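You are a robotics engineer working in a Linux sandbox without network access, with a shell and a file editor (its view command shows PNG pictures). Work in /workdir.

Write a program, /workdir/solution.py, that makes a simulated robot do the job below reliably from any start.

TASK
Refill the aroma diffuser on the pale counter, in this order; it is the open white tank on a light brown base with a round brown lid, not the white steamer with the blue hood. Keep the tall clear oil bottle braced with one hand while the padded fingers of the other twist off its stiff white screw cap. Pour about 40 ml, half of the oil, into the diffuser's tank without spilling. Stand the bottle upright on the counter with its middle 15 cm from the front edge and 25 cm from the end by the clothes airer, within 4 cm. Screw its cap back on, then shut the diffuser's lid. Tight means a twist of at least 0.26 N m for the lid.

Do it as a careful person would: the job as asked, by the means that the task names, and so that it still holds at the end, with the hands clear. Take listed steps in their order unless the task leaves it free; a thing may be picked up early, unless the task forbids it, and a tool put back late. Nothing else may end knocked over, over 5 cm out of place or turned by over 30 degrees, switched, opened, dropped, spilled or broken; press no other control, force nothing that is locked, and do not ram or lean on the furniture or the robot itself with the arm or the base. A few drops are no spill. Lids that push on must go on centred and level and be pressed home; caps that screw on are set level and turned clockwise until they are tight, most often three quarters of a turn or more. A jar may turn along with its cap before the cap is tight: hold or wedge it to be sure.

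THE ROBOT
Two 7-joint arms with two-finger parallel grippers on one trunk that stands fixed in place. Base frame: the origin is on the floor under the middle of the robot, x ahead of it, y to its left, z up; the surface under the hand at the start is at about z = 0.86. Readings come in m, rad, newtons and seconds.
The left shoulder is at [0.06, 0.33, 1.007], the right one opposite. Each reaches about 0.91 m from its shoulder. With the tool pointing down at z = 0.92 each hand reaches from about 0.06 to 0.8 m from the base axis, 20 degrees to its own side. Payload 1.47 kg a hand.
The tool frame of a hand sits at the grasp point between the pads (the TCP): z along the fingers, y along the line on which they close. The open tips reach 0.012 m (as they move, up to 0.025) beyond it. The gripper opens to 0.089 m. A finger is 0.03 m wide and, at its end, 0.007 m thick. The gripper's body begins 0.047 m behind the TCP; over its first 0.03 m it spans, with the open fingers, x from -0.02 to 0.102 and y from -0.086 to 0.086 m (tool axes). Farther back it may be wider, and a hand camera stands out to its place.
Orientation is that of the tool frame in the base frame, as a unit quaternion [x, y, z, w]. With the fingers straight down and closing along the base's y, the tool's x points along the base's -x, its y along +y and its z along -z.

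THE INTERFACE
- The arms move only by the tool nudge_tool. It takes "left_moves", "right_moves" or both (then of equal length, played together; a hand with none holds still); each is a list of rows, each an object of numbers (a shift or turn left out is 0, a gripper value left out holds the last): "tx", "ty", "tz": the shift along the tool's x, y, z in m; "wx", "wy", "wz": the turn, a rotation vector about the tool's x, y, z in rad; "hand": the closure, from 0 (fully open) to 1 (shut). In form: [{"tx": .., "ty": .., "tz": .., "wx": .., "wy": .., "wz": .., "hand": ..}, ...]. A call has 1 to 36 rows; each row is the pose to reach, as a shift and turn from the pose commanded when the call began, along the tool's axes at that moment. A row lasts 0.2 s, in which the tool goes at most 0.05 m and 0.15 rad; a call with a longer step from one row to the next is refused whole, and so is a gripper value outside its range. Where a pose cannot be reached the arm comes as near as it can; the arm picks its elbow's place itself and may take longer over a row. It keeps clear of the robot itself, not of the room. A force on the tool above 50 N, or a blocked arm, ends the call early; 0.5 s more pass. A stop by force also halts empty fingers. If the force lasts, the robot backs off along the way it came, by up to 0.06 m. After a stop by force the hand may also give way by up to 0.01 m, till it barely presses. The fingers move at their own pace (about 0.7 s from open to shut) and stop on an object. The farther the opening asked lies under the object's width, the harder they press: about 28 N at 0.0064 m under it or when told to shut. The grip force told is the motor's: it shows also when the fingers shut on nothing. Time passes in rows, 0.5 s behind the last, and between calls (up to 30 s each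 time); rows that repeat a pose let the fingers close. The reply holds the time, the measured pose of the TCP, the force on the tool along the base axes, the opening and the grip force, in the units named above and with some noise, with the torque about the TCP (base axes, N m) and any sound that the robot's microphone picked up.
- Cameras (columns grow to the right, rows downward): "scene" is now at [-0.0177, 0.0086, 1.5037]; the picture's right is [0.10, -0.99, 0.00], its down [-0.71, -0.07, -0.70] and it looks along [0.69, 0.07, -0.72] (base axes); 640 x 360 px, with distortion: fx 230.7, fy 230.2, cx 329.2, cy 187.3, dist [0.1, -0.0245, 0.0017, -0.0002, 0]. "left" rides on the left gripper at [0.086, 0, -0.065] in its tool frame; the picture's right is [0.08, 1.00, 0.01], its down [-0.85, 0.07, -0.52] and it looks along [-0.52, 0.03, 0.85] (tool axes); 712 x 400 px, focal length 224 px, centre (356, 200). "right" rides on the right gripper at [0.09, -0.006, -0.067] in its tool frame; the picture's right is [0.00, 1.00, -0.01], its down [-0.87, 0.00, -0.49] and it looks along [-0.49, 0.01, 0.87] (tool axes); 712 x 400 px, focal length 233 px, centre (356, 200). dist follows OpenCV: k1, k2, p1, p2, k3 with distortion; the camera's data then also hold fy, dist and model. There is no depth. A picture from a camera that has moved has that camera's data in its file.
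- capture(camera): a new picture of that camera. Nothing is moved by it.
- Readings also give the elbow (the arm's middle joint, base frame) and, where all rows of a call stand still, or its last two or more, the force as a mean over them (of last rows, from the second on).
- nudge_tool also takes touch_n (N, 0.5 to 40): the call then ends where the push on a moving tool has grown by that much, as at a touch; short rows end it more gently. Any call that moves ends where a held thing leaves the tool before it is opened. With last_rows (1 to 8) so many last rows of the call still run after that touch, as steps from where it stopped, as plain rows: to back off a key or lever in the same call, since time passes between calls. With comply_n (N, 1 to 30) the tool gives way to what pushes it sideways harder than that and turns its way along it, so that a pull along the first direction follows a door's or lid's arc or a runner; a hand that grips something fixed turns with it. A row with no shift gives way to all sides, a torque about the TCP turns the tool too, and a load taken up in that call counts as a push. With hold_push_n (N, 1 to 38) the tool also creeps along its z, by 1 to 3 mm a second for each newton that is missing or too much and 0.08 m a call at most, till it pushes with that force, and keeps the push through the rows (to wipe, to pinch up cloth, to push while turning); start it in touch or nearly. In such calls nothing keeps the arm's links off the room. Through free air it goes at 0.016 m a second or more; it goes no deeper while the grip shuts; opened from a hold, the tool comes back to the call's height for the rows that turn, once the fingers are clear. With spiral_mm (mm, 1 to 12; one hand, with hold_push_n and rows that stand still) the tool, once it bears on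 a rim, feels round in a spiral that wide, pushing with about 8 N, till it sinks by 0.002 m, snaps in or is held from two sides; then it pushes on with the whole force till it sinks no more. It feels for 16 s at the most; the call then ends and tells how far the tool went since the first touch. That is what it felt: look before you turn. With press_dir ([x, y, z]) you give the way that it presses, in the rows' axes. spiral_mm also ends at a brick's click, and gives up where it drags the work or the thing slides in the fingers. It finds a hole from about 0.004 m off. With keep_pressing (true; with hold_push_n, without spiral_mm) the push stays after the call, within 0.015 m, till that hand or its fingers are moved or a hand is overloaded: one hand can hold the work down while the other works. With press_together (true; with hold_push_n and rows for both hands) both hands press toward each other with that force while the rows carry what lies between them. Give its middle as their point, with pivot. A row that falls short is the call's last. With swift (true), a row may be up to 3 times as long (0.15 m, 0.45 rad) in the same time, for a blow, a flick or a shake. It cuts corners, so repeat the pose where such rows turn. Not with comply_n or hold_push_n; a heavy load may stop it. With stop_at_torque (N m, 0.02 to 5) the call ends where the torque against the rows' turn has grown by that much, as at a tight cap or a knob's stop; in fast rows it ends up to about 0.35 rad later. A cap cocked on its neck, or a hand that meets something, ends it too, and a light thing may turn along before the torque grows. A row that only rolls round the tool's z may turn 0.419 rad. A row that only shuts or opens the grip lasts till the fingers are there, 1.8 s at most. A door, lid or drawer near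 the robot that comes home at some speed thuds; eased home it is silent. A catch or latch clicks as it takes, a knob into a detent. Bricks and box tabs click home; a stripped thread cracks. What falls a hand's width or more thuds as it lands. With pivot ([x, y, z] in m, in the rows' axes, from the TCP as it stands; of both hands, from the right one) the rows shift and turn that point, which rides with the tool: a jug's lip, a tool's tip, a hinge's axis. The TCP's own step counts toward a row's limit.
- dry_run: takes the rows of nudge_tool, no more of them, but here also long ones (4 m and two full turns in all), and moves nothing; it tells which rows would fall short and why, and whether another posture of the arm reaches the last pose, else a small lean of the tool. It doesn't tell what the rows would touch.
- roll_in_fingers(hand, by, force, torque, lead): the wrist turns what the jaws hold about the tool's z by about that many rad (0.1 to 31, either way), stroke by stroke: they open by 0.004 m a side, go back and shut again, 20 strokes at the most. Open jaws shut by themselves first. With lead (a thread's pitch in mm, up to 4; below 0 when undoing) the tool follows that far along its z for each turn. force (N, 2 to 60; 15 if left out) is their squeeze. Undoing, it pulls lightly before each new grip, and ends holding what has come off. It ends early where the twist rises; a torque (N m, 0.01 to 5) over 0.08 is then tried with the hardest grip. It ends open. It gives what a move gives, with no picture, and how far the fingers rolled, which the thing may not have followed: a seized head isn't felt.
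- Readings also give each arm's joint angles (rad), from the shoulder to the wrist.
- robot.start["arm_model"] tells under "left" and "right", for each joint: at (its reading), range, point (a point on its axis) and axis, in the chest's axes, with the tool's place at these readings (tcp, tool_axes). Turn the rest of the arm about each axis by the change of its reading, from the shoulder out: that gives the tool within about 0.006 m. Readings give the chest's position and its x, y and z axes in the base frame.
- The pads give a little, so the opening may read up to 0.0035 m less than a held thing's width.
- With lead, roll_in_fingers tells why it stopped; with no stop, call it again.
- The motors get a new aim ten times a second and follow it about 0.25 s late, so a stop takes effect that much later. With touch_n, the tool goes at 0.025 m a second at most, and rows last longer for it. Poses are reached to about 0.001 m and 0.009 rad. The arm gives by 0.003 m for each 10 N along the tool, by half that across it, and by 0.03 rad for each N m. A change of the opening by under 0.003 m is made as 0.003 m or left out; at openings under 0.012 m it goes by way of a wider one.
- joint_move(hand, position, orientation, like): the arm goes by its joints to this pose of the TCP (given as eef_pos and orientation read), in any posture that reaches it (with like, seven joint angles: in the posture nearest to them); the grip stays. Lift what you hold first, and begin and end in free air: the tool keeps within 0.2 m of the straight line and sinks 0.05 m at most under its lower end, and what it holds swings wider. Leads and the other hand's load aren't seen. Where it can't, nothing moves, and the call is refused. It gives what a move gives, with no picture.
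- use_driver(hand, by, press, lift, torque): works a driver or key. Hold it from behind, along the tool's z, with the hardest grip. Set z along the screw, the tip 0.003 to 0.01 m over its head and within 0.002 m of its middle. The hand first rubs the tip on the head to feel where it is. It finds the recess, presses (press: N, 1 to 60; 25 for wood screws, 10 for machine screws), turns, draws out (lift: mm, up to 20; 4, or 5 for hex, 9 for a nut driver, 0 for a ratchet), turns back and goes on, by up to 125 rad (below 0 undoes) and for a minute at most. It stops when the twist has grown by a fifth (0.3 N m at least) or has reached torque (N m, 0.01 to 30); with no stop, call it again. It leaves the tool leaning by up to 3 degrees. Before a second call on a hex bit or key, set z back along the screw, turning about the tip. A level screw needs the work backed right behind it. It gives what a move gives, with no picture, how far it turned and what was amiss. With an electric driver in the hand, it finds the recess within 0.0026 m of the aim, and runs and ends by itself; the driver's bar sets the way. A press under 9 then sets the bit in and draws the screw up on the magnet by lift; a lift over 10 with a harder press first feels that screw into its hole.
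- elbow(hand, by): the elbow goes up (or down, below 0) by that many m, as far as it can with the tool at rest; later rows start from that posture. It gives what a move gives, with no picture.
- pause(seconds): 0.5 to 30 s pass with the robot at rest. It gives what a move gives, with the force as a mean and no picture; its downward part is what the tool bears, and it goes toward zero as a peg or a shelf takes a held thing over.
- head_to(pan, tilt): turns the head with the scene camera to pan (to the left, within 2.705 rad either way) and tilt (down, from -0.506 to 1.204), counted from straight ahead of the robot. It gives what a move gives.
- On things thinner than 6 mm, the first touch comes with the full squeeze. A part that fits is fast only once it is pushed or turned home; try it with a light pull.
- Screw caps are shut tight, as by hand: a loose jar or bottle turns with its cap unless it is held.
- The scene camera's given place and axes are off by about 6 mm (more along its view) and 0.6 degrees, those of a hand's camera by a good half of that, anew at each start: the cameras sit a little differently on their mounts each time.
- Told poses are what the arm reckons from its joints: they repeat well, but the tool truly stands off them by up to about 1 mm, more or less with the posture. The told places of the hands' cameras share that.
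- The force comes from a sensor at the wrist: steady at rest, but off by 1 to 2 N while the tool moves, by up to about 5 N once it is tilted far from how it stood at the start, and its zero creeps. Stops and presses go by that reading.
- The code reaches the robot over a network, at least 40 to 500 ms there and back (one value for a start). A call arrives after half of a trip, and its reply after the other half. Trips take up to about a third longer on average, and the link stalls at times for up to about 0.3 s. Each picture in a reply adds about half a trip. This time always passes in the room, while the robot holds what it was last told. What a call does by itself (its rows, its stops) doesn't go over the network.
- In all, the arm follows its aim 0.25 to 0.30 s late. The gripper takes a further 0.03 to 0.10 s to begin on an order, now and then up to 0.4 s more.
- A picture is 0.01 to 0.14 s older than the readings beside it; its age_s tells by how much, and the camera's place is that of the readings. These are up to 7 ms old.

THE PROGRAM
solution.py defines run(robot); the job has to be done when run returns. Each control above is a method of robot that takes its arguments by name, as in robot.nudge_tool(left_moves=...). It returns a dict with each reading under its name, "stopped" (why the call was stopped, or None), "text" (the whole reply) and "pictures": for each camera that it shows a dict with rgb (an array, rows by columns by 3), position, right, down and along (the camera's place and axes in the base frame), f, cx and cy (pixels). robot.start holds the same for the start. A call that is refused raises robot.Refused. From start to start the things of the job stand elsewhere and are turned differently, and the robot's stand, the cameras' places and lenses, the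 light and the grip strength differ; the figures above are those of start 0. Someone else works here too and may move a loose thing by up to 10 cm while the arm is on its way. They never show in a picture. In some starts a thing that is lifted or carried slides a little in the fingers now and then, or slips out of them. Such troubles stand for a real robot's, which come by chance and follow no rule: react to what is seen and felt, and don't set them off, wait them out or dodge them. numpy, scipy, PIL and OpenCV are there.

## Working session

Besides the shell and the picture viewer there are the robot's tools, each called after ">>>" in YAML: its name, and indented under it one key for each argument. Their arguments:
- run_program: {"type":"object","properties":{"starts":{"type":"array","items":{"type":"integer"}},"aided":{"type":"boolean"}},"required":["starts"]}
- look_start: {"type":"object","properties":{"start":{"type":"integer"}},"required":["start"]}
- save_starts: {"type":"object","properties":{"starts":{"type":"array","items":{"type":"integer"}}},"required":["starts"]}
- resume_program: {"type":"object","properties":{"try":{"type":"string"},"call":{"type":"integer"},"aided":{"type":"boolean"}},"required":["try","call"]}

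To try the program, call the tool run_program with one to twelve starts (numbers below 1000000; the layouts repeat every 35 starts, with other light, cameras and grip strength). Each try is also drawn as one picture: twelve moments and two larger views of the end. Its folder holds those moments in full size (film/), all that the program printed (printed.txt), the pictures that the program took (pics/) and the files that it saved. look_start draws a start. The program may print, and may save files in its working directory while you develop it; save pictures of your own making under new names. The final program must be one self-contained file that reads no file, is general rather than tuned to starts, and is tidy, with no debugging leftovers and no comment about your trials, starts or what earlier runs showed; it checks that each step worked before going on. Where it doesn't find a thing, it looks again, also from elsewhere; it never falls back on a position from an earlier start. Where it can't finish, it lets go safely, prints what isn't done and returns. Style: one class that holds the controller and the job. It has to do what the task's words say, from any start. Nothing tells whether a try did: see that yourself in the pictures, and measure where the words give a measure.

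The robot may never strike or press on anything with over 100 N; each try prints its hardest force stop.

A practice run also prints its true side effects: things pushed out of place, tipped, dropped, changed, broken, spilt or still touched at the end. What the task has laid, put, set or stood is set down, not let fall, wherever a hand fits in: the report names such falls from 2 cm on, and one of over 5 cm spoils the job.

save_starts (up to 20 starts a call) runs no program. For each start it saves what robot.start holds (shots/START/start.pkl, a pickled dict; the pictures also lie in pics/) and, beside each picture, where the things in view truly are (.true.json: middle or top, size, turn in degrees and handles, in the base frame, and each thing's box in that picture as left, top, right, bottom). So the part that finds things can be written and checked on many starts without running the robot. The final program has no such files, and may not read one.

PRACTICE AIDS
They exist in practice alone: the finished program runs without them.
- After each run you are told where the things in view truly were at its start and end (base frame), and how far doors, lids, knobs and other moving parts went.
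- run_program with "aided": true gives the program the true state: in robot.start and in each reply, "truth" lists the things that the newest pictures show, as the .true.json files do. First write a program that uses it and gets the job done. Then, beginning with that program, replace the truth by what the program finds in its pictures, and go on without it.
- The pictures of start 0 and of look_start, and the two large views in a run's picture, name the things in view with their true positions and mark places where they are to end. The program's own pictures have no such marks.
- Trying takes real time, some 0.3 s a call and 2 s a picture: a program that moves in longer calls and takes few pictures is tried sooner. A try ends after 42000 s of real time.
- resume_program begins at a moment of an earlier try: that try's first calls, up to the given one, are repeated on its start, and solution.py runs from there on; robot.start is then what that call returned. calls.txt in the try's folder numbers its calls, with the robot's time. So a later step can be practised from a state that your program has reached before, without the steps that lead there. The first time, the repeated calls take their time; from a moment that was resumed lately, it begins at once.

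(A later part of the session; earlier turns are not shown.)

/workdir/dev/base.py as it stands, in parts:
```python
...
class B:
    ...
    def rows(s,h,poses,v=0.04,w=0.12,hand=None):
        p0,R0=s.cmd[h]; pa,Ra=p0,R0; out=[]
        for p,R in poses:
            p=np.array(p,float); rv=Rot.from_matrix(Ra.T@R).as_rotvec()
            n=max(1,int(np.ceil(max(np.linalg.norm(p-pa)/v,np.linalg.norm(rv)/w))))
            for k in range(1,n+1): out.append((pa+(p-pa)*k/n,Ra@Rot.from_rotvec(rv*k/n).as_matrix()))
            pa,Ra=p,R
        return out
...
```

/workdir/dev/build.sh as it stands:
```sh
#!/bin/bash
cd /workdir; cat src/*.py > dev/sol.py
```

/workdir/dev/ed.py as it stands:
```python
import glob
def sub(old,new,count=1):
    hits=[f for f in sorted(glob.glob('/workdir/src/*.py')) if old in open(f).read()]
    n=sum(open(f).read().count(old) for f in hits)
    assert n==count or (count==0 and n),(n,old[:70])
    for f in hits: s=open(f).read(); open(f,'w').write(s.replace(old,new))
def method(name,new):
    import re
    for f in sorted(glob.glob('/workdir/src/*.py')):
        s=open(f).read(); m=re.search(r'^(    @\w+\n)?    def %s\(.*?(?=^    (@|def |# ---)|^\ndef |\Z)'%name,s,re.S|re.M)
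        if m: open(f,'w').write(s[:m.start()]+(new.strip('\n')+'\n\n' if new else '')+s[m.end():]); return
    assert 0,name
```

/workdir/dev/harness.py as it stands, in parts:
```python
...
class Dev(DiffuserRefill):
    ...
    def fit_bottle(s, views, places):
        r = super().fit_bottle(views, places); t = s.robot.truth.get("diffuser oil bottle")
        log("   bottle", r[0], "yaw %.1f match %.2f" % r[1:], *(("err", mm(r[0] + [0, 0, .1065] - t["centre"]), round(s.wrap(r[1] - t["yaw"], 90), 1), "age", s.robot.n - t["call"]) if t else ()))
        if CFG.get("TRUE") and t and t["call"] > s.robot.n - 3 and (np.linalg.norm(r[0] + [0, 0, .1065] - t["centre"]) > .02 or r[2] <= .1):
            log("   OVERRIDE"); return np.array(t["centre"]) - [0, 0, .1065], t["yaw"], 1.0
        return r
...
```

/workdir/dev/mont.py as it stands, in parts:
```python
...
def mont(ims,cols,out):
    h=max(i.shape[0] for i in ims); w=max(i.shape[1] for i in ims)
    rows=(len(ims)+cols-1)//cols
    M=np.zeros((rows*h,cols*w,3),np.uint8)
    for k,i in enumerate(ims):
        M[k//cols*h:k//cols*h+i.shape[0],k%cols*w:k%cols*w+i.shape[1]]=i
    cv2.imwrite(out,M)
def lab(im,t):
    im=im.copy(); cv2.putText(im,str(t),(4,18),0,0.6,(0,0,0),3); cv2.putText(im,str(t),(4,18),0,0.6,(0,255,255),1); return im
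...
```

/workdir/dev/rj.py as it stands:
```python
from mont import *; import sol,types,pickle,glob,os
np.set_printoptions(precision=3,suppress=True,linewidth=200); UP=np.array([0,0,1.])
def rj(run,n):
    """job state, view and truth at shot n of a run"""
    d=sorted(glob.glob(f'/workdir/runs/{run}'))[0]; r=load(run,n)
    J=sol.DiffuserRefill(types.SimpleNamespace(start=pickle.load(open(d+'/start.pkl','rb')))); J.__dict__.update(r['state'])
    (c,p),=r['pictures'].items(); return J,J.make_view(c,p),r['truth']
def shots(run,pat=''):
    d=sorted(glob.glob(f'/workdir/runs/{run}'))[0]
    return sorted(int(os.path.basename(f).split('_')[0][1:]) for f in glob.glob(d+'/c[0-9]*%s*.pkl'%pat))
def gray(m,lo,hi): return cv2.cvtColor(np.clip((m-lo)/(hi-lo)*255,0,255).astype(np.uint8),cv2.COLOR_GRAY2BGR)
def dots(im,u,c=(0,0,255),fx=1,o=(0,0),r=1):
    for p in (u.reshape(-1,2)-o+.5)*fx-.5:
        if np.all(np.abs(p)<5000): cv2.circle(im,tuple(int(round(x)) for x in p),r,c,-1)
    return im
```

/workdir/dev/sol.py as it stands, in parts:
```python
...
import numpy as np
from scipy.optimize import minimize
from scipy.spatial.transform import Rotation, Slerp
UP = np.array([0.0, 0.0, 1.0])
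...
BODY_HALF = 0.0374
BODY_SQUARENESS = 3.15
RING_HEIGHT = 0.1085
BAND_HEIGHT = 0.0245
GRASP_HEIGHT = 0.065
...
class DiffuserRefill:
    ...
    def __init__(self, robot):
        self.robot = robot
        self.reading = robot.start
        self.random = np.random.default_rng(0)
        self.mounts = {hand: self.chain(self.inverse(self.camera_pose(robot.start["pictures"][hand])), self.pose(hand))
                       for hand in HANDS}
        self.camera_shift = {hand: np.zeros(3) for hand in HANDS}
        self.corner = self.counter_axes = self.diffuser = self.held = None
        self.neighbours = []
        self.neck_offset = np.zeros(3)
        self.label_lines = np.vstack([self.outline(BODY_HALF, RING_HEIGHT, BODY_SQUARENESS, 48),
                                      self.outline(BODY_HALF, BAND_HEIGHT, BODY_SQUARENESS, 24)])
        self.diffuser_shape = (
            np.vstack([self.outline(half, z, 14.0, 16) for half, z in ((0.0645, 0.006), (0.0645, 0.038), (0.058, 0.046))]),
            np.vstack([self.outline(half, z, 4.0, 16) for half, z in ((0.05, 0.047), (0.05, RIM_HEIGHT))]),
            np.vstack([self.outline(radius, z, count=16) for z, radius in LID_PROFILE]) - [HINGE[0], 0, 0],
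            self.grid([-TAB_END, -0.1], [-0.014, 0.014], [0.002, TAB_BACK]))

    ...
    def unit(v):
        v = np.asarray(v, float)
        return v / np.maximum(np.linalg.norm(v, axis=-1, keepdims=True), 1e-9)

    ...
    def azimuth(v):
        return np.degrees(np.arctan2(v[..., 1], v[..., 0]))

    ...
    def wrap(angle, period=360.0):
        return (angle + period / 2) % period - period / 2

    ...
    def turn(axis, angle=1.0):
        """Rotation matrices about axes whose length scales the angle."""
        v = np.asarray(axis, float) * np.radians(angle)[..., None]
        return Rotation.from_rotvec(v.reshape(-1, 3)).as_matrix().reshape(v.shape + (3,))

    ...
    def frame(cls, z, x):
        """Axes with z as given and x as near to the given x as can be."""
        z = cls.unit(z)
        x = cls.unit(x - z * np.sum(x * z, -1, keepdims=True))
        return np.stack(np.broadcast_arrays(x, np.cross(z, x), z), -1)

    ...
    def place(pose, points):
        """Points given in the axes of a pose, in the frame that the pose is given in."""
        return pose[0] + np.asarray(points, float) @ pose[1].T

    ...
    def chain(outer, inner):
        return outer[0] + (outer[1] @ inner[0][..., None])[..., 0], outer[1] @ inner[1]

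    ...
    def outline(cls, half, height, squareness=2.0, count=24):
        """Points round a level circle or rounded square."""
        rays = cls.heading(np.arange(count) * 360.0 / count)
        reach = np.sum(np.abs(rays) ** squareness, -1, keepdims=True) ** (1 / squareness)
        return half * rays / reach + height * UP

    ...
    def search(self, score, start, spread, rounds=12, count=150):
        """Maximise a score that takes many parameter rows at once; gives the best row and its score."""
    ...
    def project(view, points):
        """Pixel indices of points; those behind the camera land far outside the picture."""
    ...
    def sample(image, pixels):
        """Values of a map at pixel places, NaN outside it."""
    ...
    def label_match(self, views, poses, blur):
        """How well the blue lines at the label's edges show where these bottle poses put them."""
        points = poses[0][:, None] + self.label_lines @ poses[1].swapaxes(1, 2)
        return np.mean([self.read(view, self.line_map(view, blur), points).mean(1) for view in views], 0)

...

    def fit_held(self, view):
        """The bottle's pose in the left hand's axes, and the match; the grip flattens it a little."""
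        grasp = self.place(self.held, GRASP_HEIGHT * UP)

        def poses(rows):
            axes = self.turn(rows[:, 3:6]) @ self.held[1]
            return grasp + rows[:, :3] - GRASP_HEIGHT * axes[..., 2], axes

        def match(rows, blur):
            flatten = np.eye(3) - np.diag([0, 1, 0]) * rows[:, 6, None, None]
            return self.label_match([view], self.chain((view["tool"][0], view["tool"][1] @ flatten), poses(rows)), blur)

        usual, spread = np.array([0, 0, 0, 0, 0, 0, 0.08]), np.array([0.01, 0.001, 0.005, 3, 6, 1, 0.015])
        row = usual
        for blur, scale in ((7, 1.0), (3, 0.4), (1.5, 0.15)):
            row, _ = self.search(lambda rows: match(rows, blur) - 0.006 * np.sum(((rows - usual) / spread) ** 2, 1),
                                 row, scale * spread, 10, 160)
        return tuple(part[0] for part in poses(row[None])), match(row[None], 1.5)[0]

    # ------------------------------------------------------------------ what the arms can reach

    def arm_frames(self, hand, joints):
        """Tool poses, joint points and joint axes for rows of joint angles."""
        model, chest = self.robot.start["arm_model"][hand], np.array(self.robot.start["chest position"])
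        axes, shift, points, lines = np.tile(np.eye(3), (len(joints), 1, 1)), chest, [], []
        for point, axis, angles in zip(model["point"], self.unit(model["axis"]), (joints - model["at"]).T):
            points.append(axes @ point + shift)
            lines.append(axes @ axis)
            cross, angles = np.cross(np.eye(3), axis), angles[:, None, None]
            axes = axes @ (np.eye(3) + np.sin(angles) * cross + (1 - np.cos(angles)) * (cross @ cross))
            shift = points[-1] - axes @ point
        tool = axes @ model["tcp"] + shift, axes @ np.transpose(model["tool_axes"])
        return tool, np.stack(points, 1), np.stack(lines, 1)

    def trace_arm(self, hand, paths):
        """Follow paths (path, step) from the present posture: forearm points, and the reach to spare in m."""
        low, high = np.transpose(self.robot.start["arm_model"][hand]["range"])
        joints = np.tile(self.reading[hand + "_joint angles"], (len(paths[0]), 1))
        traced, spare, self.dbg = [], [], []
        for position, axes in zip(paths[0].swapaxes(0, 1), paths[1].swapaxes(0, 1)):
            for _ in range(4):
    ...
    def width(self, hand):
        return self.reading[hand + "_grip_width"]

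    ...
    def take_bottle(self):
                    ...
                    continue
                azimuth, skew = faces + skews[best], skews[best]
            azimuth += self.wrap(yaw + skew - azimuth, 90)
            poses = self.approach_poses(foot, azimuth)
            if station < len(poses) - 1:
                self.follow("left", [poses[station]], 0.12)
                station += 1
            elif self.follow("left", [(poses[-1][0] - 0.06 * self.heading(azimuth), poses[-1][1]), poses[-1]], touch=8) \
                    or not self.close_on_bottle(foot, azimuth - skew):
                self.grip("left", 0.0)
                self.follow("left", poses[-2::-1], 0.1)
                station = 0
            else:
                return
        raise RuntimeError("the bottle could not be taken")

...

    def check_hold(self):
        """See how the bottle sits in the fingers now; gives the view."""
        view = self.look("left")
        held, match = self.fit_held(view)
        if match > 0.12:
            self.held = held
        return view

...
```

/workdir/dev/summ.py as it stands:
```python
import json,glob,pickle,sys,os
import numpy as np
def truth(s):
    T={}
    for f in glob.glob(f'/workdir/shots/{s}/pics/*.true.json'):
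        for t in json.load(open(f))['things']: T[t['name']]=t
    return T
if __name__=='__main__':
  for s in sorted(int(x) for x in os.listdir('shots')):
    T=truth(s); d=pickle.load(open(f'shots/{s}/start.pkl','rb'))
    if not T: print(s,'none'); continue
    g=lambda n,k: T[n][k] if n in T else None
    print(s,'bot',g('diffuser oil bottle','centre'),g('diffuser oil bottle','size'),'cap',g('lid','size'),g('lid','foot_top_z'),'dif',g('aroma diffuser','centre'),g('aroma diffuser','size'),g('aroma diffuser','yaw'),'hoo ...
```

View /workdir/view/a.jpg

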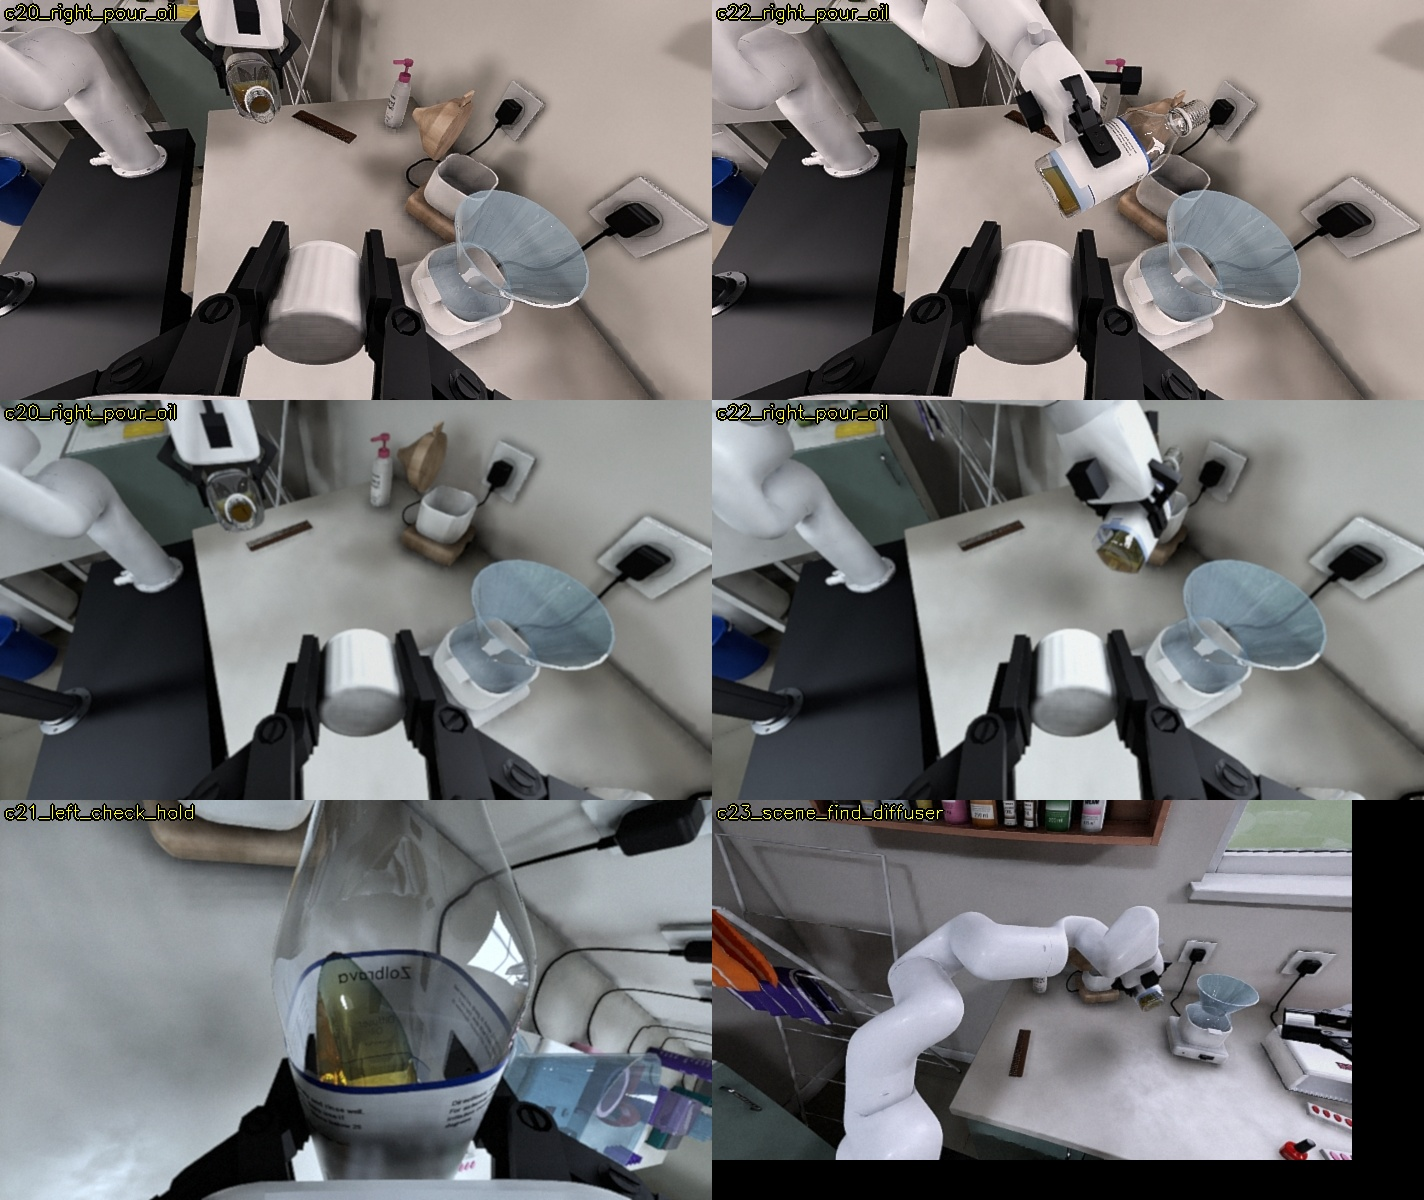

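```bash
cd /workdir/runs; for s in 1 3 4 5 8 9 11 14 18; do echo "$s: $(grep 'held \[' 008_start$s/log.txt | sed -n '1p;$p' | sed 's/held//;s/age.*//' | tr -s ' ' | tr '\n' '|')"; done; grep -e seat_cap -e roll_in 008_start3/log.txt | grep -v pause | cut -c1-110 | sed -n '1,6p;18,40p'; grep -B1 -e OVERRIDE 008_start5/log.txt | grep bottle | cut -c1-120 | head -4; grep "reset_bottle/shift" 008_start5/log.txt | cut -c1-90 | awk 'NR%2==1' | head -12; cd ../dev; python - <<'E'
from rj import *
for s in (1,4,7,8,9,11,14,18):
    run=f'008_start{s}'; out=[]
    ns=shots(run,'close_on')+shots(run,'check_hold')
    for n in (ns[0]-2,ns[0],ns[1],ns[-1]):
        J,v,T=rj(run,n); b=T['diffuser oil bottle']; out.append((b['centre'],b['tilt']))
        if n==ns[0]: out.append(('cap',T['lid']['centre'],b['call']-T['lid']['call']))
    print(s,str(out).replace(' ',''))
E
```

```text
1:  [-1.1, 0.2, 6.2] [ 1. 0.002 -0.025] match 0.59 err(tool) [-2.1, 0.0, 0.8] | [-11.4, 0.2, 9.9] [ 0.986 0.008 -0.167] match 0.59 err(tool) [-2.4, 0.6, 1.7] |
3:  [-0.5, -0.0, 5.0] [ 1. 0.006 -0.015] match 0.63| [-1.1, -0.2, 5.8] [ 1. 0.009 -0.021] match 0.62|
4:  [-1.3, -0.1, 6.9] [ 0.999 -0.007 -0.035] match 0.62 err(tool) [-1.9, -0.5, 0.9] | [-4.5, 0.1, 4.5] [ 1. -0.007 -0.024] match 0.64 err(tool) [-2.4, -0.9, -0.7] |
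5:  [-1.1, 0.1, 5.2] [ 1. 0.001 -0.004] match 0.62 err(tool) [-1.4, -0.3, 0.8] | [-1.5, 0.2, 5.8] [ 1. -0.002 -0.008] match 0.61 err(tool) [-1.5, 0.3, 1.0] |
8:  [0.9, -0.0, 0.3] [ 1. -0.001 0.018] match 0.56 err(tool) [-0.0, -0.3, -0.9] | [-3.6, 0.6, 9.2] [ 0.996 -0.005 -0.09 ] match 0.52 err(tool) [-3.1, 0.6, 1.8] |
9:  [-2.1, 0.3, 6.0] [ 1. 0.003 -0.023] match 0.63 err(tool) [-2.5, 0.4, 0.7] | [-2.3, 0.3, 6.1] [ 1. 0.006 -0.026] match 0.64 err(tool) [-2.6, 0.1, 1.1] |
11:  [-1.6, 0.4, 5.6] [ 1. 0.001 -0.022] match 0.60 err(tool) [-1.5, -0.8, 1.0] | [-7.7, 0.4, 5.7] [ 0.996 0.005 -0.085] match 0.58 err(tool) [-2.2, -0.3, 0.1] |
14:  [-2.4, 0.1, 5.3] [ 1. -0.003 -0.026] match 0.66 err(tool) [-2.5, 0.3, 0.1] | [-2.6, 0.2, 5.8] [ 1. -0.002 -0.024] match 0.65 err(tool) [-2.8, -0.4, 1.4] |
18:  [-2.1, -0.1, 4.6] [ 1. -0.004 -0.019] match 0.64 err(tool) [-2.1, -0.1, 0.8] | [-2.6, 0.2, 5.3] [ 1. -0.004 -0.011] match 0.60 err(tool) [-2.5, 0.1, 1.0] |
#42 t84.4 unscrew_cap roll_in_fingers ['right', -12, 60, -3, 2.0] p[ 0.468 -0.133  1.074] w37.2 F[ 0.2 -0.1 -0
#67 t129.9 screw_cap_on/seat_cap nudge_tool [6] p[0.361 0.075 1.101] w36.8 F[-0.1  0.2 -0.2]  
#69 t133.3 screw_cap_on/seat_cap nudge_tool [24, 5] p[0.361 0.076 1.093] w36.8 F[0.1 0.  0.4] stopped in row 9
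#70 t135.0 screw_cap_on/seat_cap/shift nudge_tool [5] p[0.36  0.075 1.093] w36.8 F[-0.2  0.2  4.5]  
#71 t136.6 screw_cap_on/seat_cap/shift nudge_tool [5] p[0.361 0.075 1.096] w36.8 F[ 0.3  0.1 -0.2]  
#72 t138.1 screw_cap_on/seat_cap nudge_tool [4] p[0.36  0.072 1.102] w36.8 F[-0.1  0.1 -0.2]  
#87 t162.8 screw_cap_on/seat_cap nudge_tool [4] p[0.359 0.075 1.101] w36.8 F[0.1 0.1 0.2]  
#89 t166.4 screw_cap_on/seat_cap nudge_tool [25, 5] p[0.359 0.075 1.093] w36.8 F[-0.2  0.2  0.5] stopped in ro
#90 t168.1 screw_cap_on/seat_cap/shift nudge_tool [5] p[0.359 0.075 1.093] w36.8 F[-0.4  0.   4.6]  
#91 t169.7 screw_cap_on/seat_cap/shift nudge_tool [5] p[0.358 0.075 1.097] w36.8 F[ 0.1  0.1 -0.2]  
#92 t171.1 screw_cap_on/seat_cap nudge_tool [4] p[0.359 0.072 1.101] w36.8 F[0.  0.1 0. ]  
#94 t174.6 screw_cap_on/seat_cap nudge_tool [24, 5] p[0.36  0.073 1.093] w36.8 F[ 0.  -0.1  0.7] stopped in ro
#95 t176.2 screw_cap_on/seat_cap/shift nudge_tool [5] p[0.359 0.073 1.09 ] w36.8 F[0.2 0.2 0.1]  
#96 t177.9 screw_cap_on/seat_cap/shift nudge_tool [5] p[0.359 0.073 1.097] w36.8 F[ 0.   0.  -0.1]  
#97 t179.3 screw_cap_on/seat_cap nudge_tool [4] p[0.36  0.075 1.101] w36.8 F[-0.1 -0.3 -0.1]  
#99 t185.3 screw_cap_on/seat_cap nudge_tool [25, 5] p[0.359 0.075 1.069] w36.8 F[ 0.3 -0.3  0.8] stopped in ro
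#100 t214.3 screw_cap_on roll_in_fingers ['right', 12, 60, 3, 0.42] p[0.358 0.075 1.066] w54.8 F[0.2 0.1 0.3] 
   bottle [0.793 0.289 0.867] yaw 62.0 match 0.07 err [531.8, 361.1, 15.0] -35.0 age 0
   bottle [0.763 0.243 0.855] yaw 71.9 match 0.06 err [501.9, 314.6, 3.4] -25.1 age 0
   bottle [ 0.622 -0.033  0.856] yaw 24.3 match 0.07 err [321.0, 80.0, 4.3] 22.3 age 0
   bottle [0.466 0.297 0.87 ] yaw 71.0 match 0.08 err [121.6, 407.8, 18.8] -17.0 age 0
#17 t28.6 take_bottle/reset_bottle/shift nudge_tool [11, 4] p[ 0.454 -0.091  1.062] w37.7 
#31 t48.7 take_bottle/reset_bottle/shift nudge_tool [11, 4] p[ 0.452 -0.091  1.06 ] w37.1 
#45 t67.9 take_bottle/reset_bottle/shift nudge_tool [11, 4] p[ 0.39  -0.073  1.059] w36.4 
#59 t87.2 take_bottle/reset_bottle/shift nudge_tool [11, 4] p[ 0.391 -0.074  1.059] w36.7 
#73 t106.7 take_bottle/reset_bottle/shift nudge_tool [11, 4] p[ 0.392 -0.074  1.06 ] w37.1
#87 t125.9 take_bottle/reset_bottle/shift nudge_tool [11, 4] p[ 0.391 -0.072  1.06 ] w37.1
#101 t145.4 take_bottle/reset_bottle/shift nudge_tool [11, 4] p[ 0.334 -0.052  1.059] w36.
#115 t164.6 take_bottle/reset_bottle/shift nudge_tool [11, 4] p[ 0.335 -0.054  1.059] w36.
#129 t184.5 take_bottle/reset_bottle/shift nudge_tool [11, 4] p[ 0.335 -0.054  1.059] w36.
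#143 t204.5 take_bottle/reset_bottle/shift nudge_tool [11, 4] p[ 0.335 -0.094  1.06 ] w36.
#157 t225.4 take_bottle/reset_bottle/shift nudge_tool [11, 4] p[ 0.301 -0.112  1.059] w36.
#171 t246.4 take_bottle/reset_bottle/shift nudge_tool [11, 4] p[ 0.343 -0.112  1.06 ] w37.
1 [([0.499,-0.004,0.975],0),([0.501,-0.006,0.975],0),('cap',[0.501,-0.006,1.07],0),([0.5,-0.005,1.005],0),([0.394,0.13,0.976],2)]
4 [([0.461,-0.026,0.968],0),([0.463,-0.027,0.968],0),('cap',[0.463,-0.027,1.063],0),([0.462,-0.028,0.998],0),([0.325,0.159,0.969],1)]
7 [([0.531,-0.103,0.964],0),([0.533,-0.105,0.964],0),('cap',[0.533,-0.105,1.059],0),([0.533,-0.104,0.995],1),([0.414,0.109,0.966],4)]
8 [([0.489,-0.084,0.971],0),([0.49,-0.086,0.971],0),('cap',[0.49,-0.086,1.067],0),([0.49,-0.086,1.002],0),([0.64,-0.071,1.063],74)]
9 [([0.476,-0.039,0.968],0),([0.478,-0.041,0.968],0),('cap',[0.478,-0.041,1.064],0),([0.478,-0.041,0.998],0),([0.358,0.16,0.969],2)]
11 [([0.461,-0.083,0.971],0),([0.461,-0.085,0.971],0),('cap',[0.461,-0.085,1.066],0),([0.462,-0.085,1.001],0),([0.341,0.115,0.971],1)]
14 [([0.478,-0.085,0.959],0),([0.479,-0.087,0.959],0),('cap',[0.479,-0.087,1.054],0),([0.478,-0.087,0.989],0),([0.467,0.117,0.96],2)]
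18 [([0.51,-0.036,0.975],0),([0.512,-0.037,0.976],0),('cap',[0.512,-0.037,1.071],0),([0.511,-0.037,1.005],0),([0.372,0.084,1.083],73)]
```

```bash
cd /workdir/dev && rm -f ../view/a.jpg; python - <<'E'
from rj import *
ims=[]
for s in (1,5,9):
    run=f'008_start{s}'; ns=shots(run,'close_on')+shots(run,'check_hold')
    for n in (ns[0],ns[2],ns[3]):
        J,v,T=rj(run,n); im=cv2.resize(v['rgb'][60:390,200:520,::-1],None,fx=1.5,fy=1.5,interpolation=cv2.INTER_CUBIC); ims.append(lab(im,(s,n)))
mont(ims,3,'/workdir/view/a.jpg')
E
```

```text
(no output)
```

View /workdir/view/a.jpg

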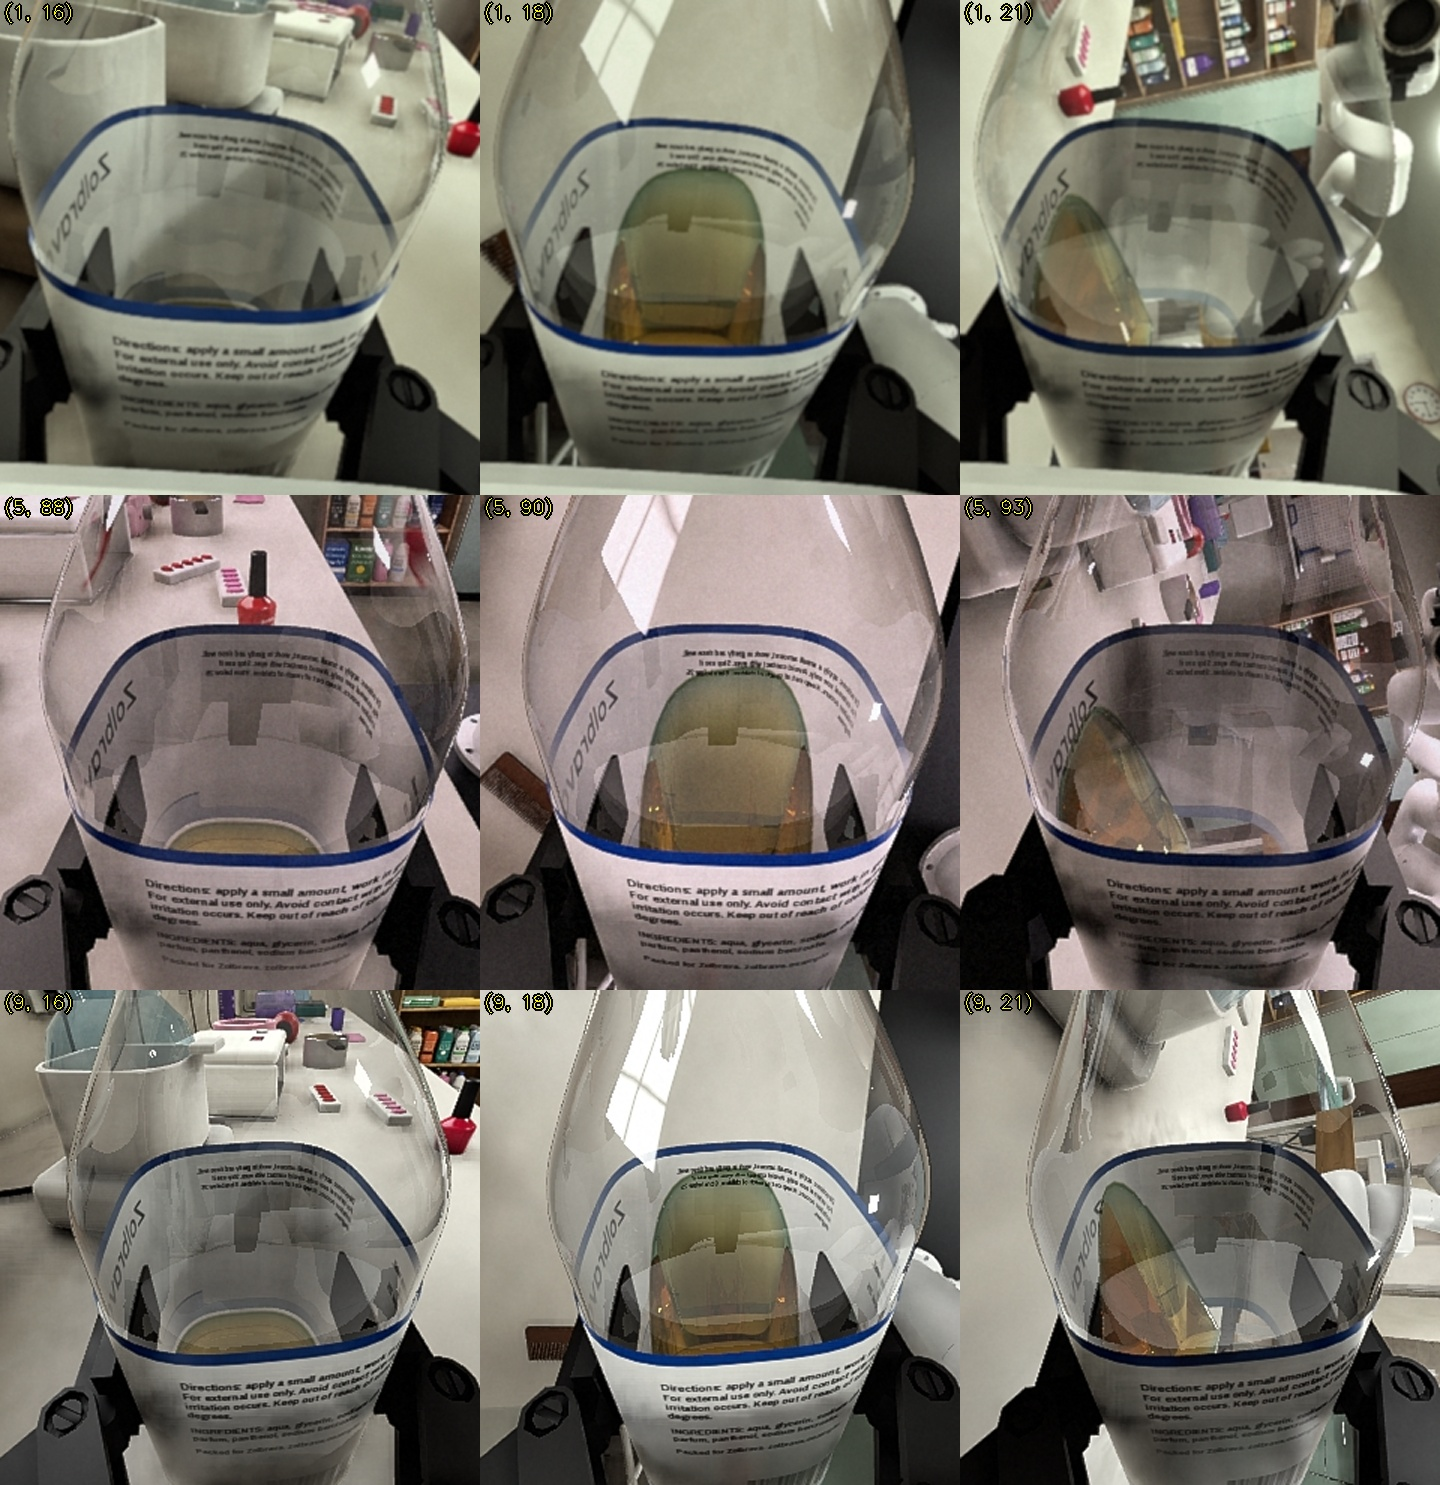

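```bash
cd /workdir/dev && cat > t5.py <<'E'
from rj import *; from scipy.optimize import least_squares
from summ import truth
print({(n,tuple(truth(s)[n]['size'])) for s in [*range(37),38,70,73] if truth(s) for n in('diffuser oil bottle','lid','aroma diffuser')})
def ring(J,hx,hy,h,sq,n=72): return J.outline(1,0,sq,n)*[hx,hy,0]+h*UP
def snap(J,v,P,up):
    offs=np.linspace(-.005,.005,41); u=J.project(v,P[:,None]+offs[:,None]*up); b=np.nan_to_num(J.sample(-v['raw_warm'],u))
    b=b-np.percentile(b,25,axis=1)[:,None]; pk=b.max(1); w=np.maximum(b-.5*pk[:,None],0); c=(w*offs).sum(1)/(w.sum(1)+1e-9)
    return J.project(v,P+c[:,None]*up),pk,(w>0).sum(1)*.25
def resid(J,v,P,U,W):
    u=J.project(v,P); t=J.unit(np.roll(u,-1,0)-np.roll(u,1,0)); return W*((u-U)[:,0]*t[:,1]-(u-U)[:,1]*t[:,0])
if __name__=='__main__':
  R=[]
  for s in (1,4,5,7,8,9,11,14,18):
    run=f'008_start{s}'; n=shots(run,'close_on')[0]
    for m in (n-2,n):
        J,v,T=rj(run,m); t=T['diffuser oil bottle']; az=J.azimuth(v['tool'][1][:,2]); yaw=az+J.wrap(t['yaw']-az,90); foot=np.array(t['centre'])-.1065*UP
        f=lambda x:J.place((foot,J.turn(UP,yaw+x[6])),ring(J,*x[:3]/1e3,x[3])+[x[4]/1e3,x[5]/1e3,0])
        x=np.array([37.4,35.5 if m==n else 37.4,107,3.15,0,0,0])
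        for _ in range(4):
            U,pk,wd=snap(J,v,f(x),UP); W=np.clip(pk/.3,0,1); r=least_squares(lambda x:resid(J,v,f(x),U,W),x,loss='cauchy',f_scale=.4); x=r.x
        print(s,'w%.1f'%(J.width('left')*1e3),x.round(1),'res %.2f'%np.median(np.abs(r.fun)),np.median(wd))
        if m==n: R.append(r.fun)
  print(np.median(R,0)[::2].round(1))
E
python t5.py
```

```text
{('aroma diffuser', (0.13, 0.13, 0.115)), ('lid', (0.038, 0.038, 0.03)), ('diffuser oil bottle', (0.076, 0.076, 0.213))}
1 w88.8 [ 31.5  31.6 114.3   3.1 -25.8   0.2   0.2] res 0.05 4.5
1 w65.6 [ 10.1   8.8 136.7   3.1 -51.    2.2  -0.7] res 0.28 0.75
4 w88.8 [ 25.   25.3 125.9   3.2 -50.    3.2   0.3] res 0.08 3.5
4 w66.2 [ 26.1  23.4 124.5   3.2 -22.    0.4   0.9] res 0.18 5.5
5 w88.7 [ 70.   70.7  64.6   3.1 122.8   0.    0.2] res 0.09 4.0
5 w66.0 [ 26.9  23.8 122.1   3.1 -20.    0.5  -0.2] res 0.14 4.25
7 w88.7 [ 73.2  74.3  62.5   3.1 134.9 -12.9   2. ] res 0.11 2.25
7 w67.3 [ 279.4  250.4 -198.8    3.3  427.9  -28.6    0.9] res 0.07 5.125
8 w88.8 [   1.    11.9  130.7    0.5 -100.    12.3   -4.4] res 0.72 0.25
8 w68.0 [109.6  98.   31.7   3.4 134.4 -32.9   0.3] res 0.16 2.75
9 w88.8 [ 98.6  99.5  28.2   3.2 227.3  -4.4  -0.3] res 0.08 4.0
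9 w65.1 [54.9 48.1 85.9  3.2 29.6 -2.9  0.2] res 0.09 1.75
11 w88.7 [ 71.1  71.5  64.9   3.2 127.7  -7.5   0.6] res 0.10 4.0
11 w66.1 [132.6 116.6 -11.    3.2 170.5 -21.2   0.3] res 0.04 5.75
14 w88.7 [ 23.   23.2 126.1   3.2 -59.7   3.    0.4] res 0.07 2.125
14 w65.5 [ 27.3  24.  120.9   3.2 -21.    0.8  -0.2] res 0.08 3.75
18 w88.7 [ 43.3  43.2 101.8   3.2  19.9  -0.4  -0. ] res 0.10 2.25
18 w66.3 [ 1667.   1485.4 -1891.6     3.3  3019.2  -194.      0.2] res 0.11 5.25
[ 0.1  0.   0.1  0.  -0.2 -0.1 -0.2 -0.1 -0.1 -0.   0.1  0.1 -0.2  0.   0.3  0.1  0.2  0.1  0.  -0.1 -0.2 -0.3 -0.  -0.   0.  -0.1 -0.   0.   0.1  0.1  0.1  0.1 -0.1  0.1 -0.   0. ]/workdir/dev/sol.py:141: RuntimeWarning: divide by zero encountered in power
  reach = np.sum(np.abs(rays) ** squareness, -1, keepdims=True) ** (1 / squareness)
/workdir/dev/sol.py:141: RuntimeWarning: overflow encountered in power
  reach = np.sum(np.abs(rays) ** squareness, -1, keepdims=True) ** (1 / squareness)
/workdir/dev/sol.py:142: RuntimeWarning: divide by zero encountered in divide
  return half * rays / reach + height * UP
/workdir/dev/sol.py:142: RuntimeWarning: invalid value encountered in divide
  return half * rays / reach + height * UP
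/workdir/dev/sol.py:127: RuntimeWarning: invalid value encountered in matmul
  return pose[0] + np.asarray(points, float) @ pose[1].T
```

```bash
cd /workdir/dev && cat > t6.py <<'E'
from t5 import *
for s in (1,4,5,7,8,9,11,14,18):
    run=f'008_start{s}'; n=shots(run,'close_on')[0]
    for m in (n-2,n):
        J,v,T=rj(run,m); t=T['diffuser oil bottle']; az=J.azimuth(v['tool'][1][:,2]); yaw=az+J.wrap(t['yaw']-az,90); c=np.array(t['centre'])
        f=lambda x:J.place((c,J.turn(UP,yaw+x[6])@J.turn([x[2],x[3],0])),ring(J,*x[:2]/1e3,.002,3.15)+[x[4]/1e3,x[5]/1e3,0])
        x=np.array([37.4,33.2 if m==n else 37.4,0,0,0,0,0])
        for _ in range(4):
            U,pk,wd=snap(J,v,f(x),UP); W=np.clip(pk/.3,0,1); r=least_squares(lambda x:resid(J,v,f(x),U,W),x,loss='cauchy',f_scale=.4); x=r.x
        print(s,'w%.1f'%(J.width('left')*1e3),x.round(1),'res %.2f'%np.median(np.abs(r.fun)),'ratio*w %.1f'%(x[0]/x[1]*J.width('left')*1e3))
E
python t6.py
```

```text
{('diffuser oil bottle', (0.076, 0.076, 0.213)), ('aroma diffuser', (0.13, 0.13, 0.115)), ('lid', (0.038, 0.038, 0.03))}
1 w88.8 [35.2 37.   0.1 -0.7 -5.4  0.3  0.7] res 0.10 ratio*w 84.5
1 w65.6 [38.  32.4 -0.4  0.8 -1.4  0.4 -0.5] res 0.14 ratio*w 76.8
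4 w88.8 [37.4 37.3 -0.   0.3 -3.6  1.   0.2] res 0.09 ratio*w 88.9
4 w66.2 [37.7 33.4 -0.9  0.3 -0.7  0.5 -0.4] res 0.14 ratio*w 74.7
5 w88.7 [34.4 37.7 -0.1 -1.7 -3.4 -0.6 -0.3] res 0.12 ratio*w 80.9
5 w66.0 [37.1 33.  -0.4 -0.1 -0.8  0.4 -0.3] res 0.13 ratio*w 74.3
7 w88.7 [38.1 37.6 -0.2  0.5 -2.   1.8  1.6] res 0.07 ratio*w 89.8
7 w67.3 [37.8 33.2 -1.3  0.3 -0.8  2.1  0.5] res 0.16 ratio*w 76.7
8 w88.8 [36.1 37.7  0.2 -0.4 -1.7  0.6  1.4] res 0.10 ratio*w 85.2
8 w68.0 [37.1 33.3 -0.8 -0.2 -0.8  1.   0.2] res 0.14 ratio*w 75.8
9 w88.8 [34.9 37.3  0.3 -1.1 -4.7  0.5  0.1] res 0.06 ratio*w 83.2
9 w65.1 [37.1 32.4 -0.1  0.1 -1.6  0.1  0.1] res 0.10 ratio*w 74.6
11 w88.7 [36.7 37.4  0.3 -0.1 -3.8  1.2  1.1] res 0.05 ratio*w 87.1
11 w66.1 [37.3 33.1  0.1 -0.2 -0.5  1.2  0.6] res 0.10 ratio*w 74.5
14 w88.7 [34.8 37.3  0.1 -1.1 -5.2  0.4  0.6] res 0.06 ratio*w 82.8
14 w65.5 [36.8 32.6 -0.1 -0.2 -2.6 -0.2 -0.1] res 0.11 ratio*w 74.1
18 w88.7 [37.2 37.9 -0.  -0.3 -1.1  0.9 -0.3] res 0.09 ratio*w 87.3
18 w66.3 [36.8 32.8 -0.8 -0.2 -1.6  0.3 -0.4] res 0.13 ratio*w 74.3
```

```bash
cd /workdir/dev && python - <<'E'
from ed import *
sub('from scipy.optimize import minimize','from scipy.optimize import least_squares, minimize')
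method('fit_held','''
    def fit_held(self, view):
        """The bottle's pose in the left hand's axes, and the match; the grip flattens it a little."""
        grasp = self.place(self.held, GRASP_HEIGHT * UP) * [1, 0, 1]
        square = self.frame(self.held[1][:, 2] * [1, 0, 1], np.array([0.0, 0.0, 1.0]))
        spread = np.array([0.012, 0.001, 0.01, 1, 8, 1, 0.012])

        def poses(rows):
            axes = self.turn(rows[..., 3:6]) @ square
            return grasp + rows[..., :3] - GRASP_HEIGHT * axes[..., 2], axes

        def drawn(rows):
            flat = np.diag([1, self.flattening(), 1]) + np.diag([0, 1, 0]) * rows[..., 6, None, None]
            return self.chain((view["tool"][0], view["tool"][1] @ flat), poses(rows))

        def misses(row, middles, weights):
            pixels = self.project(view, self.place(drawn(row), self.ring))
            across = self.unit(np.roll(pixels, 1, 0) - np.roll(pixels, -1, 0)) @ [[0, 1], [-1, 0]]
            return np.r_[weights * np.sum((pixels - middles) * across, 1), 0.2 * row / spread]

        row = np.zeros(7)
        for blur, scale in ((8, 1.0), (3, 0.4)):
            row, _ = self.search(lambda rows: self.label_match([view], drawn(rows), blur)
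                                 - 0.005 * np.sum((rows / spread) ** 2, 1), row, scale * spread, 10, 160)
        for _ in range(4):
            seen = self.trace_ring(view, drawn(row))
            row = least_squares(misses, row, x_scale=spread, loss="cauchy", f_scale=0.4, args=seen).x
        return poses(row * [1, 0, 1, 0, 1, 0, 0]), self.label_match([view], drawn(row[None]), 1.5)[0]

    def flattening(self):
        return min(self.width("left") / (2 * BODY_HALF), 1.0)

    def trace_ring(self, view, pose):
        """Pixels in the middle of the label's upper blue line, near where a pose puts it, and their weights."""
        pixels = self.project(view, self.place(pose, self.ring[:, None] + np.linspace(-0.005, 0.005, 41)[:, None] * UP))
        blue = np.nan_to_num(self.sample(-view["raw_warm"], pixels))
        blue -= np.percentile(blue, 25, axis=1, keepdims=True)
        shares = np.maximum(blue - blue.max(1, keepdims=True) / 2, 1e-9)[..., None]
        return np.sum(shares * pixels, 1) / shares.sum(1), np.minimum(blue.max(1) / 0.3, 1)
''')
sub('''        self.label_lines = np.vstack([self.outline(BODY_HALF, RING_HEIGHT, BODY_SQUARENESS, 48),
                                      self.outline(BODY_HALF, BAND_HEIGHT, BODY_SQUARENESS, 24)])''','''        self.ring = self.outline(BODY_HALF, RING_HEIGHT, BODY_SQUARENESS, 56)
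        self.label_lines = np.vstack([self.ring, self.outline(BODY_HALF, BAND_HEIGHT, BODY_SQUARENESS, 24)])''')
E
./build.sh; cat > t7.py <<'E'
from rj import *; import time
for run in sys.argv[1:]:
    ns=shots(run,'close_on')+shots(run,'check_hold'); out=[]; H=None
    for n in ns:
        J,v,T=rj(run,n); J.held=H or J.held; t0=time.time(); H,m=J.fit_held(v); t=T.get('diffuser oil bottle')
        e=(J.place(J.chain(v['tool'],H),.1065*UP)-t['centre'])@v['tool'][1]*1e3 if t else np.zeros(3)
        out.append('%.1f(%.1f,%.1f)'%(np.degrees(np.arcsin(H[1][2,2])),e[0],e[2]))
    print(run,' '.join(out),'%.2f %.2fs'%(m,time.time()-t0))
E
python t7.py $(cd ../runs; ls -d 008*)
```

```text
008_start1 0.4(0.5,-2.3) 0.0(0.2,-1.0) -2.2(0.1,-0.6) -2.8(-0.6,-0.3) -6.2(0.6,-0.6) -7.1(-1.1,-0.3) -7.6(-0.4,-0.6) -7.5(0.1,-0.3) 0.52 0.07s
008_start11 0.2(0.2,-0.7) 0.2(0.9,-1.4) -1.5(1.2,-2.4) -2.1(1.7,-1.3) -1.5(0.5,-2.4) -2.3(0.5,-0.9) -2.1(0.8,-0.9) -2.0(0.5,-2.1) 0.58 0.08s
008_start14 -0.1(-0.6,-1.7) 0.2(0.3,-1.2) 0.3(0.3,-1.2) -0.1(-0.8,-1.0) 0.3(-0.3,-1.5) -0.0(-0.7,-0.9) 0.1(-0.6,-1.1) 0.2(-0.6,-0.9) 0.55 0.07s
008_start18 -0.1(-0.8,-0.4) 0.1(-0.2,0.1) 0.7(0.1,-1.7) 0.55 0.07s
008_start3 -0.1(0.0,0.0) -0.2(0.0,0.0) 0.0(0.0,0.0) -0.1(0.0,0.0) 0.0(0.0,0.0) -0.2(0.0,0.0) -0.3(0.0,0.0) -0.3(0.0,0.0) 0.60 0.07s
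008_start4 0.3(0.4,-1.2) 0.7(0.4,-1.3) -0.2(0.1,-2.3) -0.4(0.1,-2.1) -0.2(0.7,-2.1) -0.5(-0.5,-1.1) -0.5(-0.1,-2.1) -0.4(-0.6,-2.0) 0.61 0.07s
008_start5 0.3(-0.2,-0.5) 0.3(0.2,-1.4) 0.4(0.3,-0.6) 0.5(0.1,-1.0) 0.3(0.4,-0.7) 0.2(-0.3,-0.8) 0.1(0.3,-0.9) 0.1(0.2,-0.7) 0.61 0.07s
008_start7 0.2(0.4,-1.7) -0.0(0.1,-1.3) 0.4(-0.6,-1.5) -2.8(1.1,-2.1) -5.5(-0.4,-1.7) -6.1(0.1,-0.7) -5.7(0.6,-1.2) -5.7(0.1,-1.0) 0.52 0.09s
008_start8 -0.3(-0.4,-0.2) -0.2(-0.6,0.0) -3.0(-0.7,-1.1) -2.9(-0.3,-1.5) 0.49 0.08s
008_start9 0.2(-0.4,-1.0) 0.1(-0.4,-1.7) 0.4(0.5,-1.5) -0.1(0.2,-0.8) 0.3(0.3,-1.0) -0.2(-1.2,-0.4) -0.1(-0.3,-1.3) -0.0(-0.4,-0.8) 0.57 0.07s
```

```bash
cd /workdir/dev && rm -f ../view/a.jpg; cat > t8.py <<'E'
from rj import *
def curve(J,v,H,a,sq,fl,tip,n=240):
    R=v['tool'][1]@np.diag([1,1-fl*(1-J.flattening()),1])@H[1]; p=J.chain(v['tool'],H)[0]; g=R[2] if FLATLEVEL else (v['tool'][1]@H[1])[2]
    o=J.outline(a,0,sq,n); h=o@g; z=tip-(h-h.min())/g[2]; return p+(o+z[:,None]*UP)@R.T,z
FLATLEVEL=0
ims=[]
for s in (1,4,5,7,8,9,11,14):
    run=f'008_start{s}'; ns=shots(run,'check_hold'); out=[]
    for n in ns[1:3]:
        J,v,T=rj(run,n); H,m=J.fit_held(v); oil=v['raw_warm']/2-v['raw_pink']; oil=np.tanh(np.maximum(oil-np.median(oil[320:350,320:390]),0)/.15)
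        def sc(x,gap=1.5):
            P,z=curve(J,v,H,*x); u=J.project(v,P); t=J.unit(np.roll(u,1,0)-np.roll(u,-1,0))@[[0,1],[-1,0]]; ds=np.linalg.norm(np.roll(u,1,0)-u,axis=1)
            d=np.nan_to_num(J.sample(oil,u+gap*t)-J.sample(oil,u-gap*t)); return abs((d*ds)[z>.02].sum())
        tips=np.arange(.04,.13,.002); x=[.034,3.15,1,tips[np.argmax([sc([.034,3.15,1,t],4) for t in tips])]]
        x,q=J.search(lambda R:np.array([sc(r) for r in R]),x,[.002,.4,.4,.004],16,80)
        out.append((x*[1e3,1,1,1e3]).round(1).tolist()+[int(q)]); P,z=curve(J,v,H,*x)
        ims.append(lab(dots(gray(oil,0,1)[120:320,240:440].copy(),J.project(v,P[z>.02][::4]),o=(240,120),r=0),(s,n)))
    print(s,out)
mont([cv2.resize(i,None,fx=1.3,fy=1.3) for i in ims],6,'/workdir/view/a.jpg')
E
python t8.py
```

```text
1 [[32.0, 2.8, 0.4, 95.6, 131], [34.7, 2.8, 1.1, 97.0, 56]]
4 [[30.8, 2.9, 0.1, 103.1, 158], [34.1, 2.8, 1.1, 97.1, 48]]
5 [[35.7, 3.6, 1.2, 97.6, 115], [34.1, 3.2, 1.0, 98.8, 74]]
7 [[27.7, 2.9, -0.6, 101.8, 112], [29.4, 3.4, 0.1, 104.1, 102]]
8 [[37.3, 2.8, 1.0, 86.9, 78], [33.5, 2.5, 0.2, 109.5, 124]]
9 [[36.7, 3.2, 1.1, 101.0, 175], [35.4, 3.0, 1.0, 105.2, 116]]
11 [[34.8, 2.3, 0.7, 93.6, 23], [35.2, 2.2, 0.6, 94.7, 21]]
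14 [[39.1, 3.2, 1.4, 100.6, 183], [34.5, 3.1, 1.0, 98.7, 79]]
```

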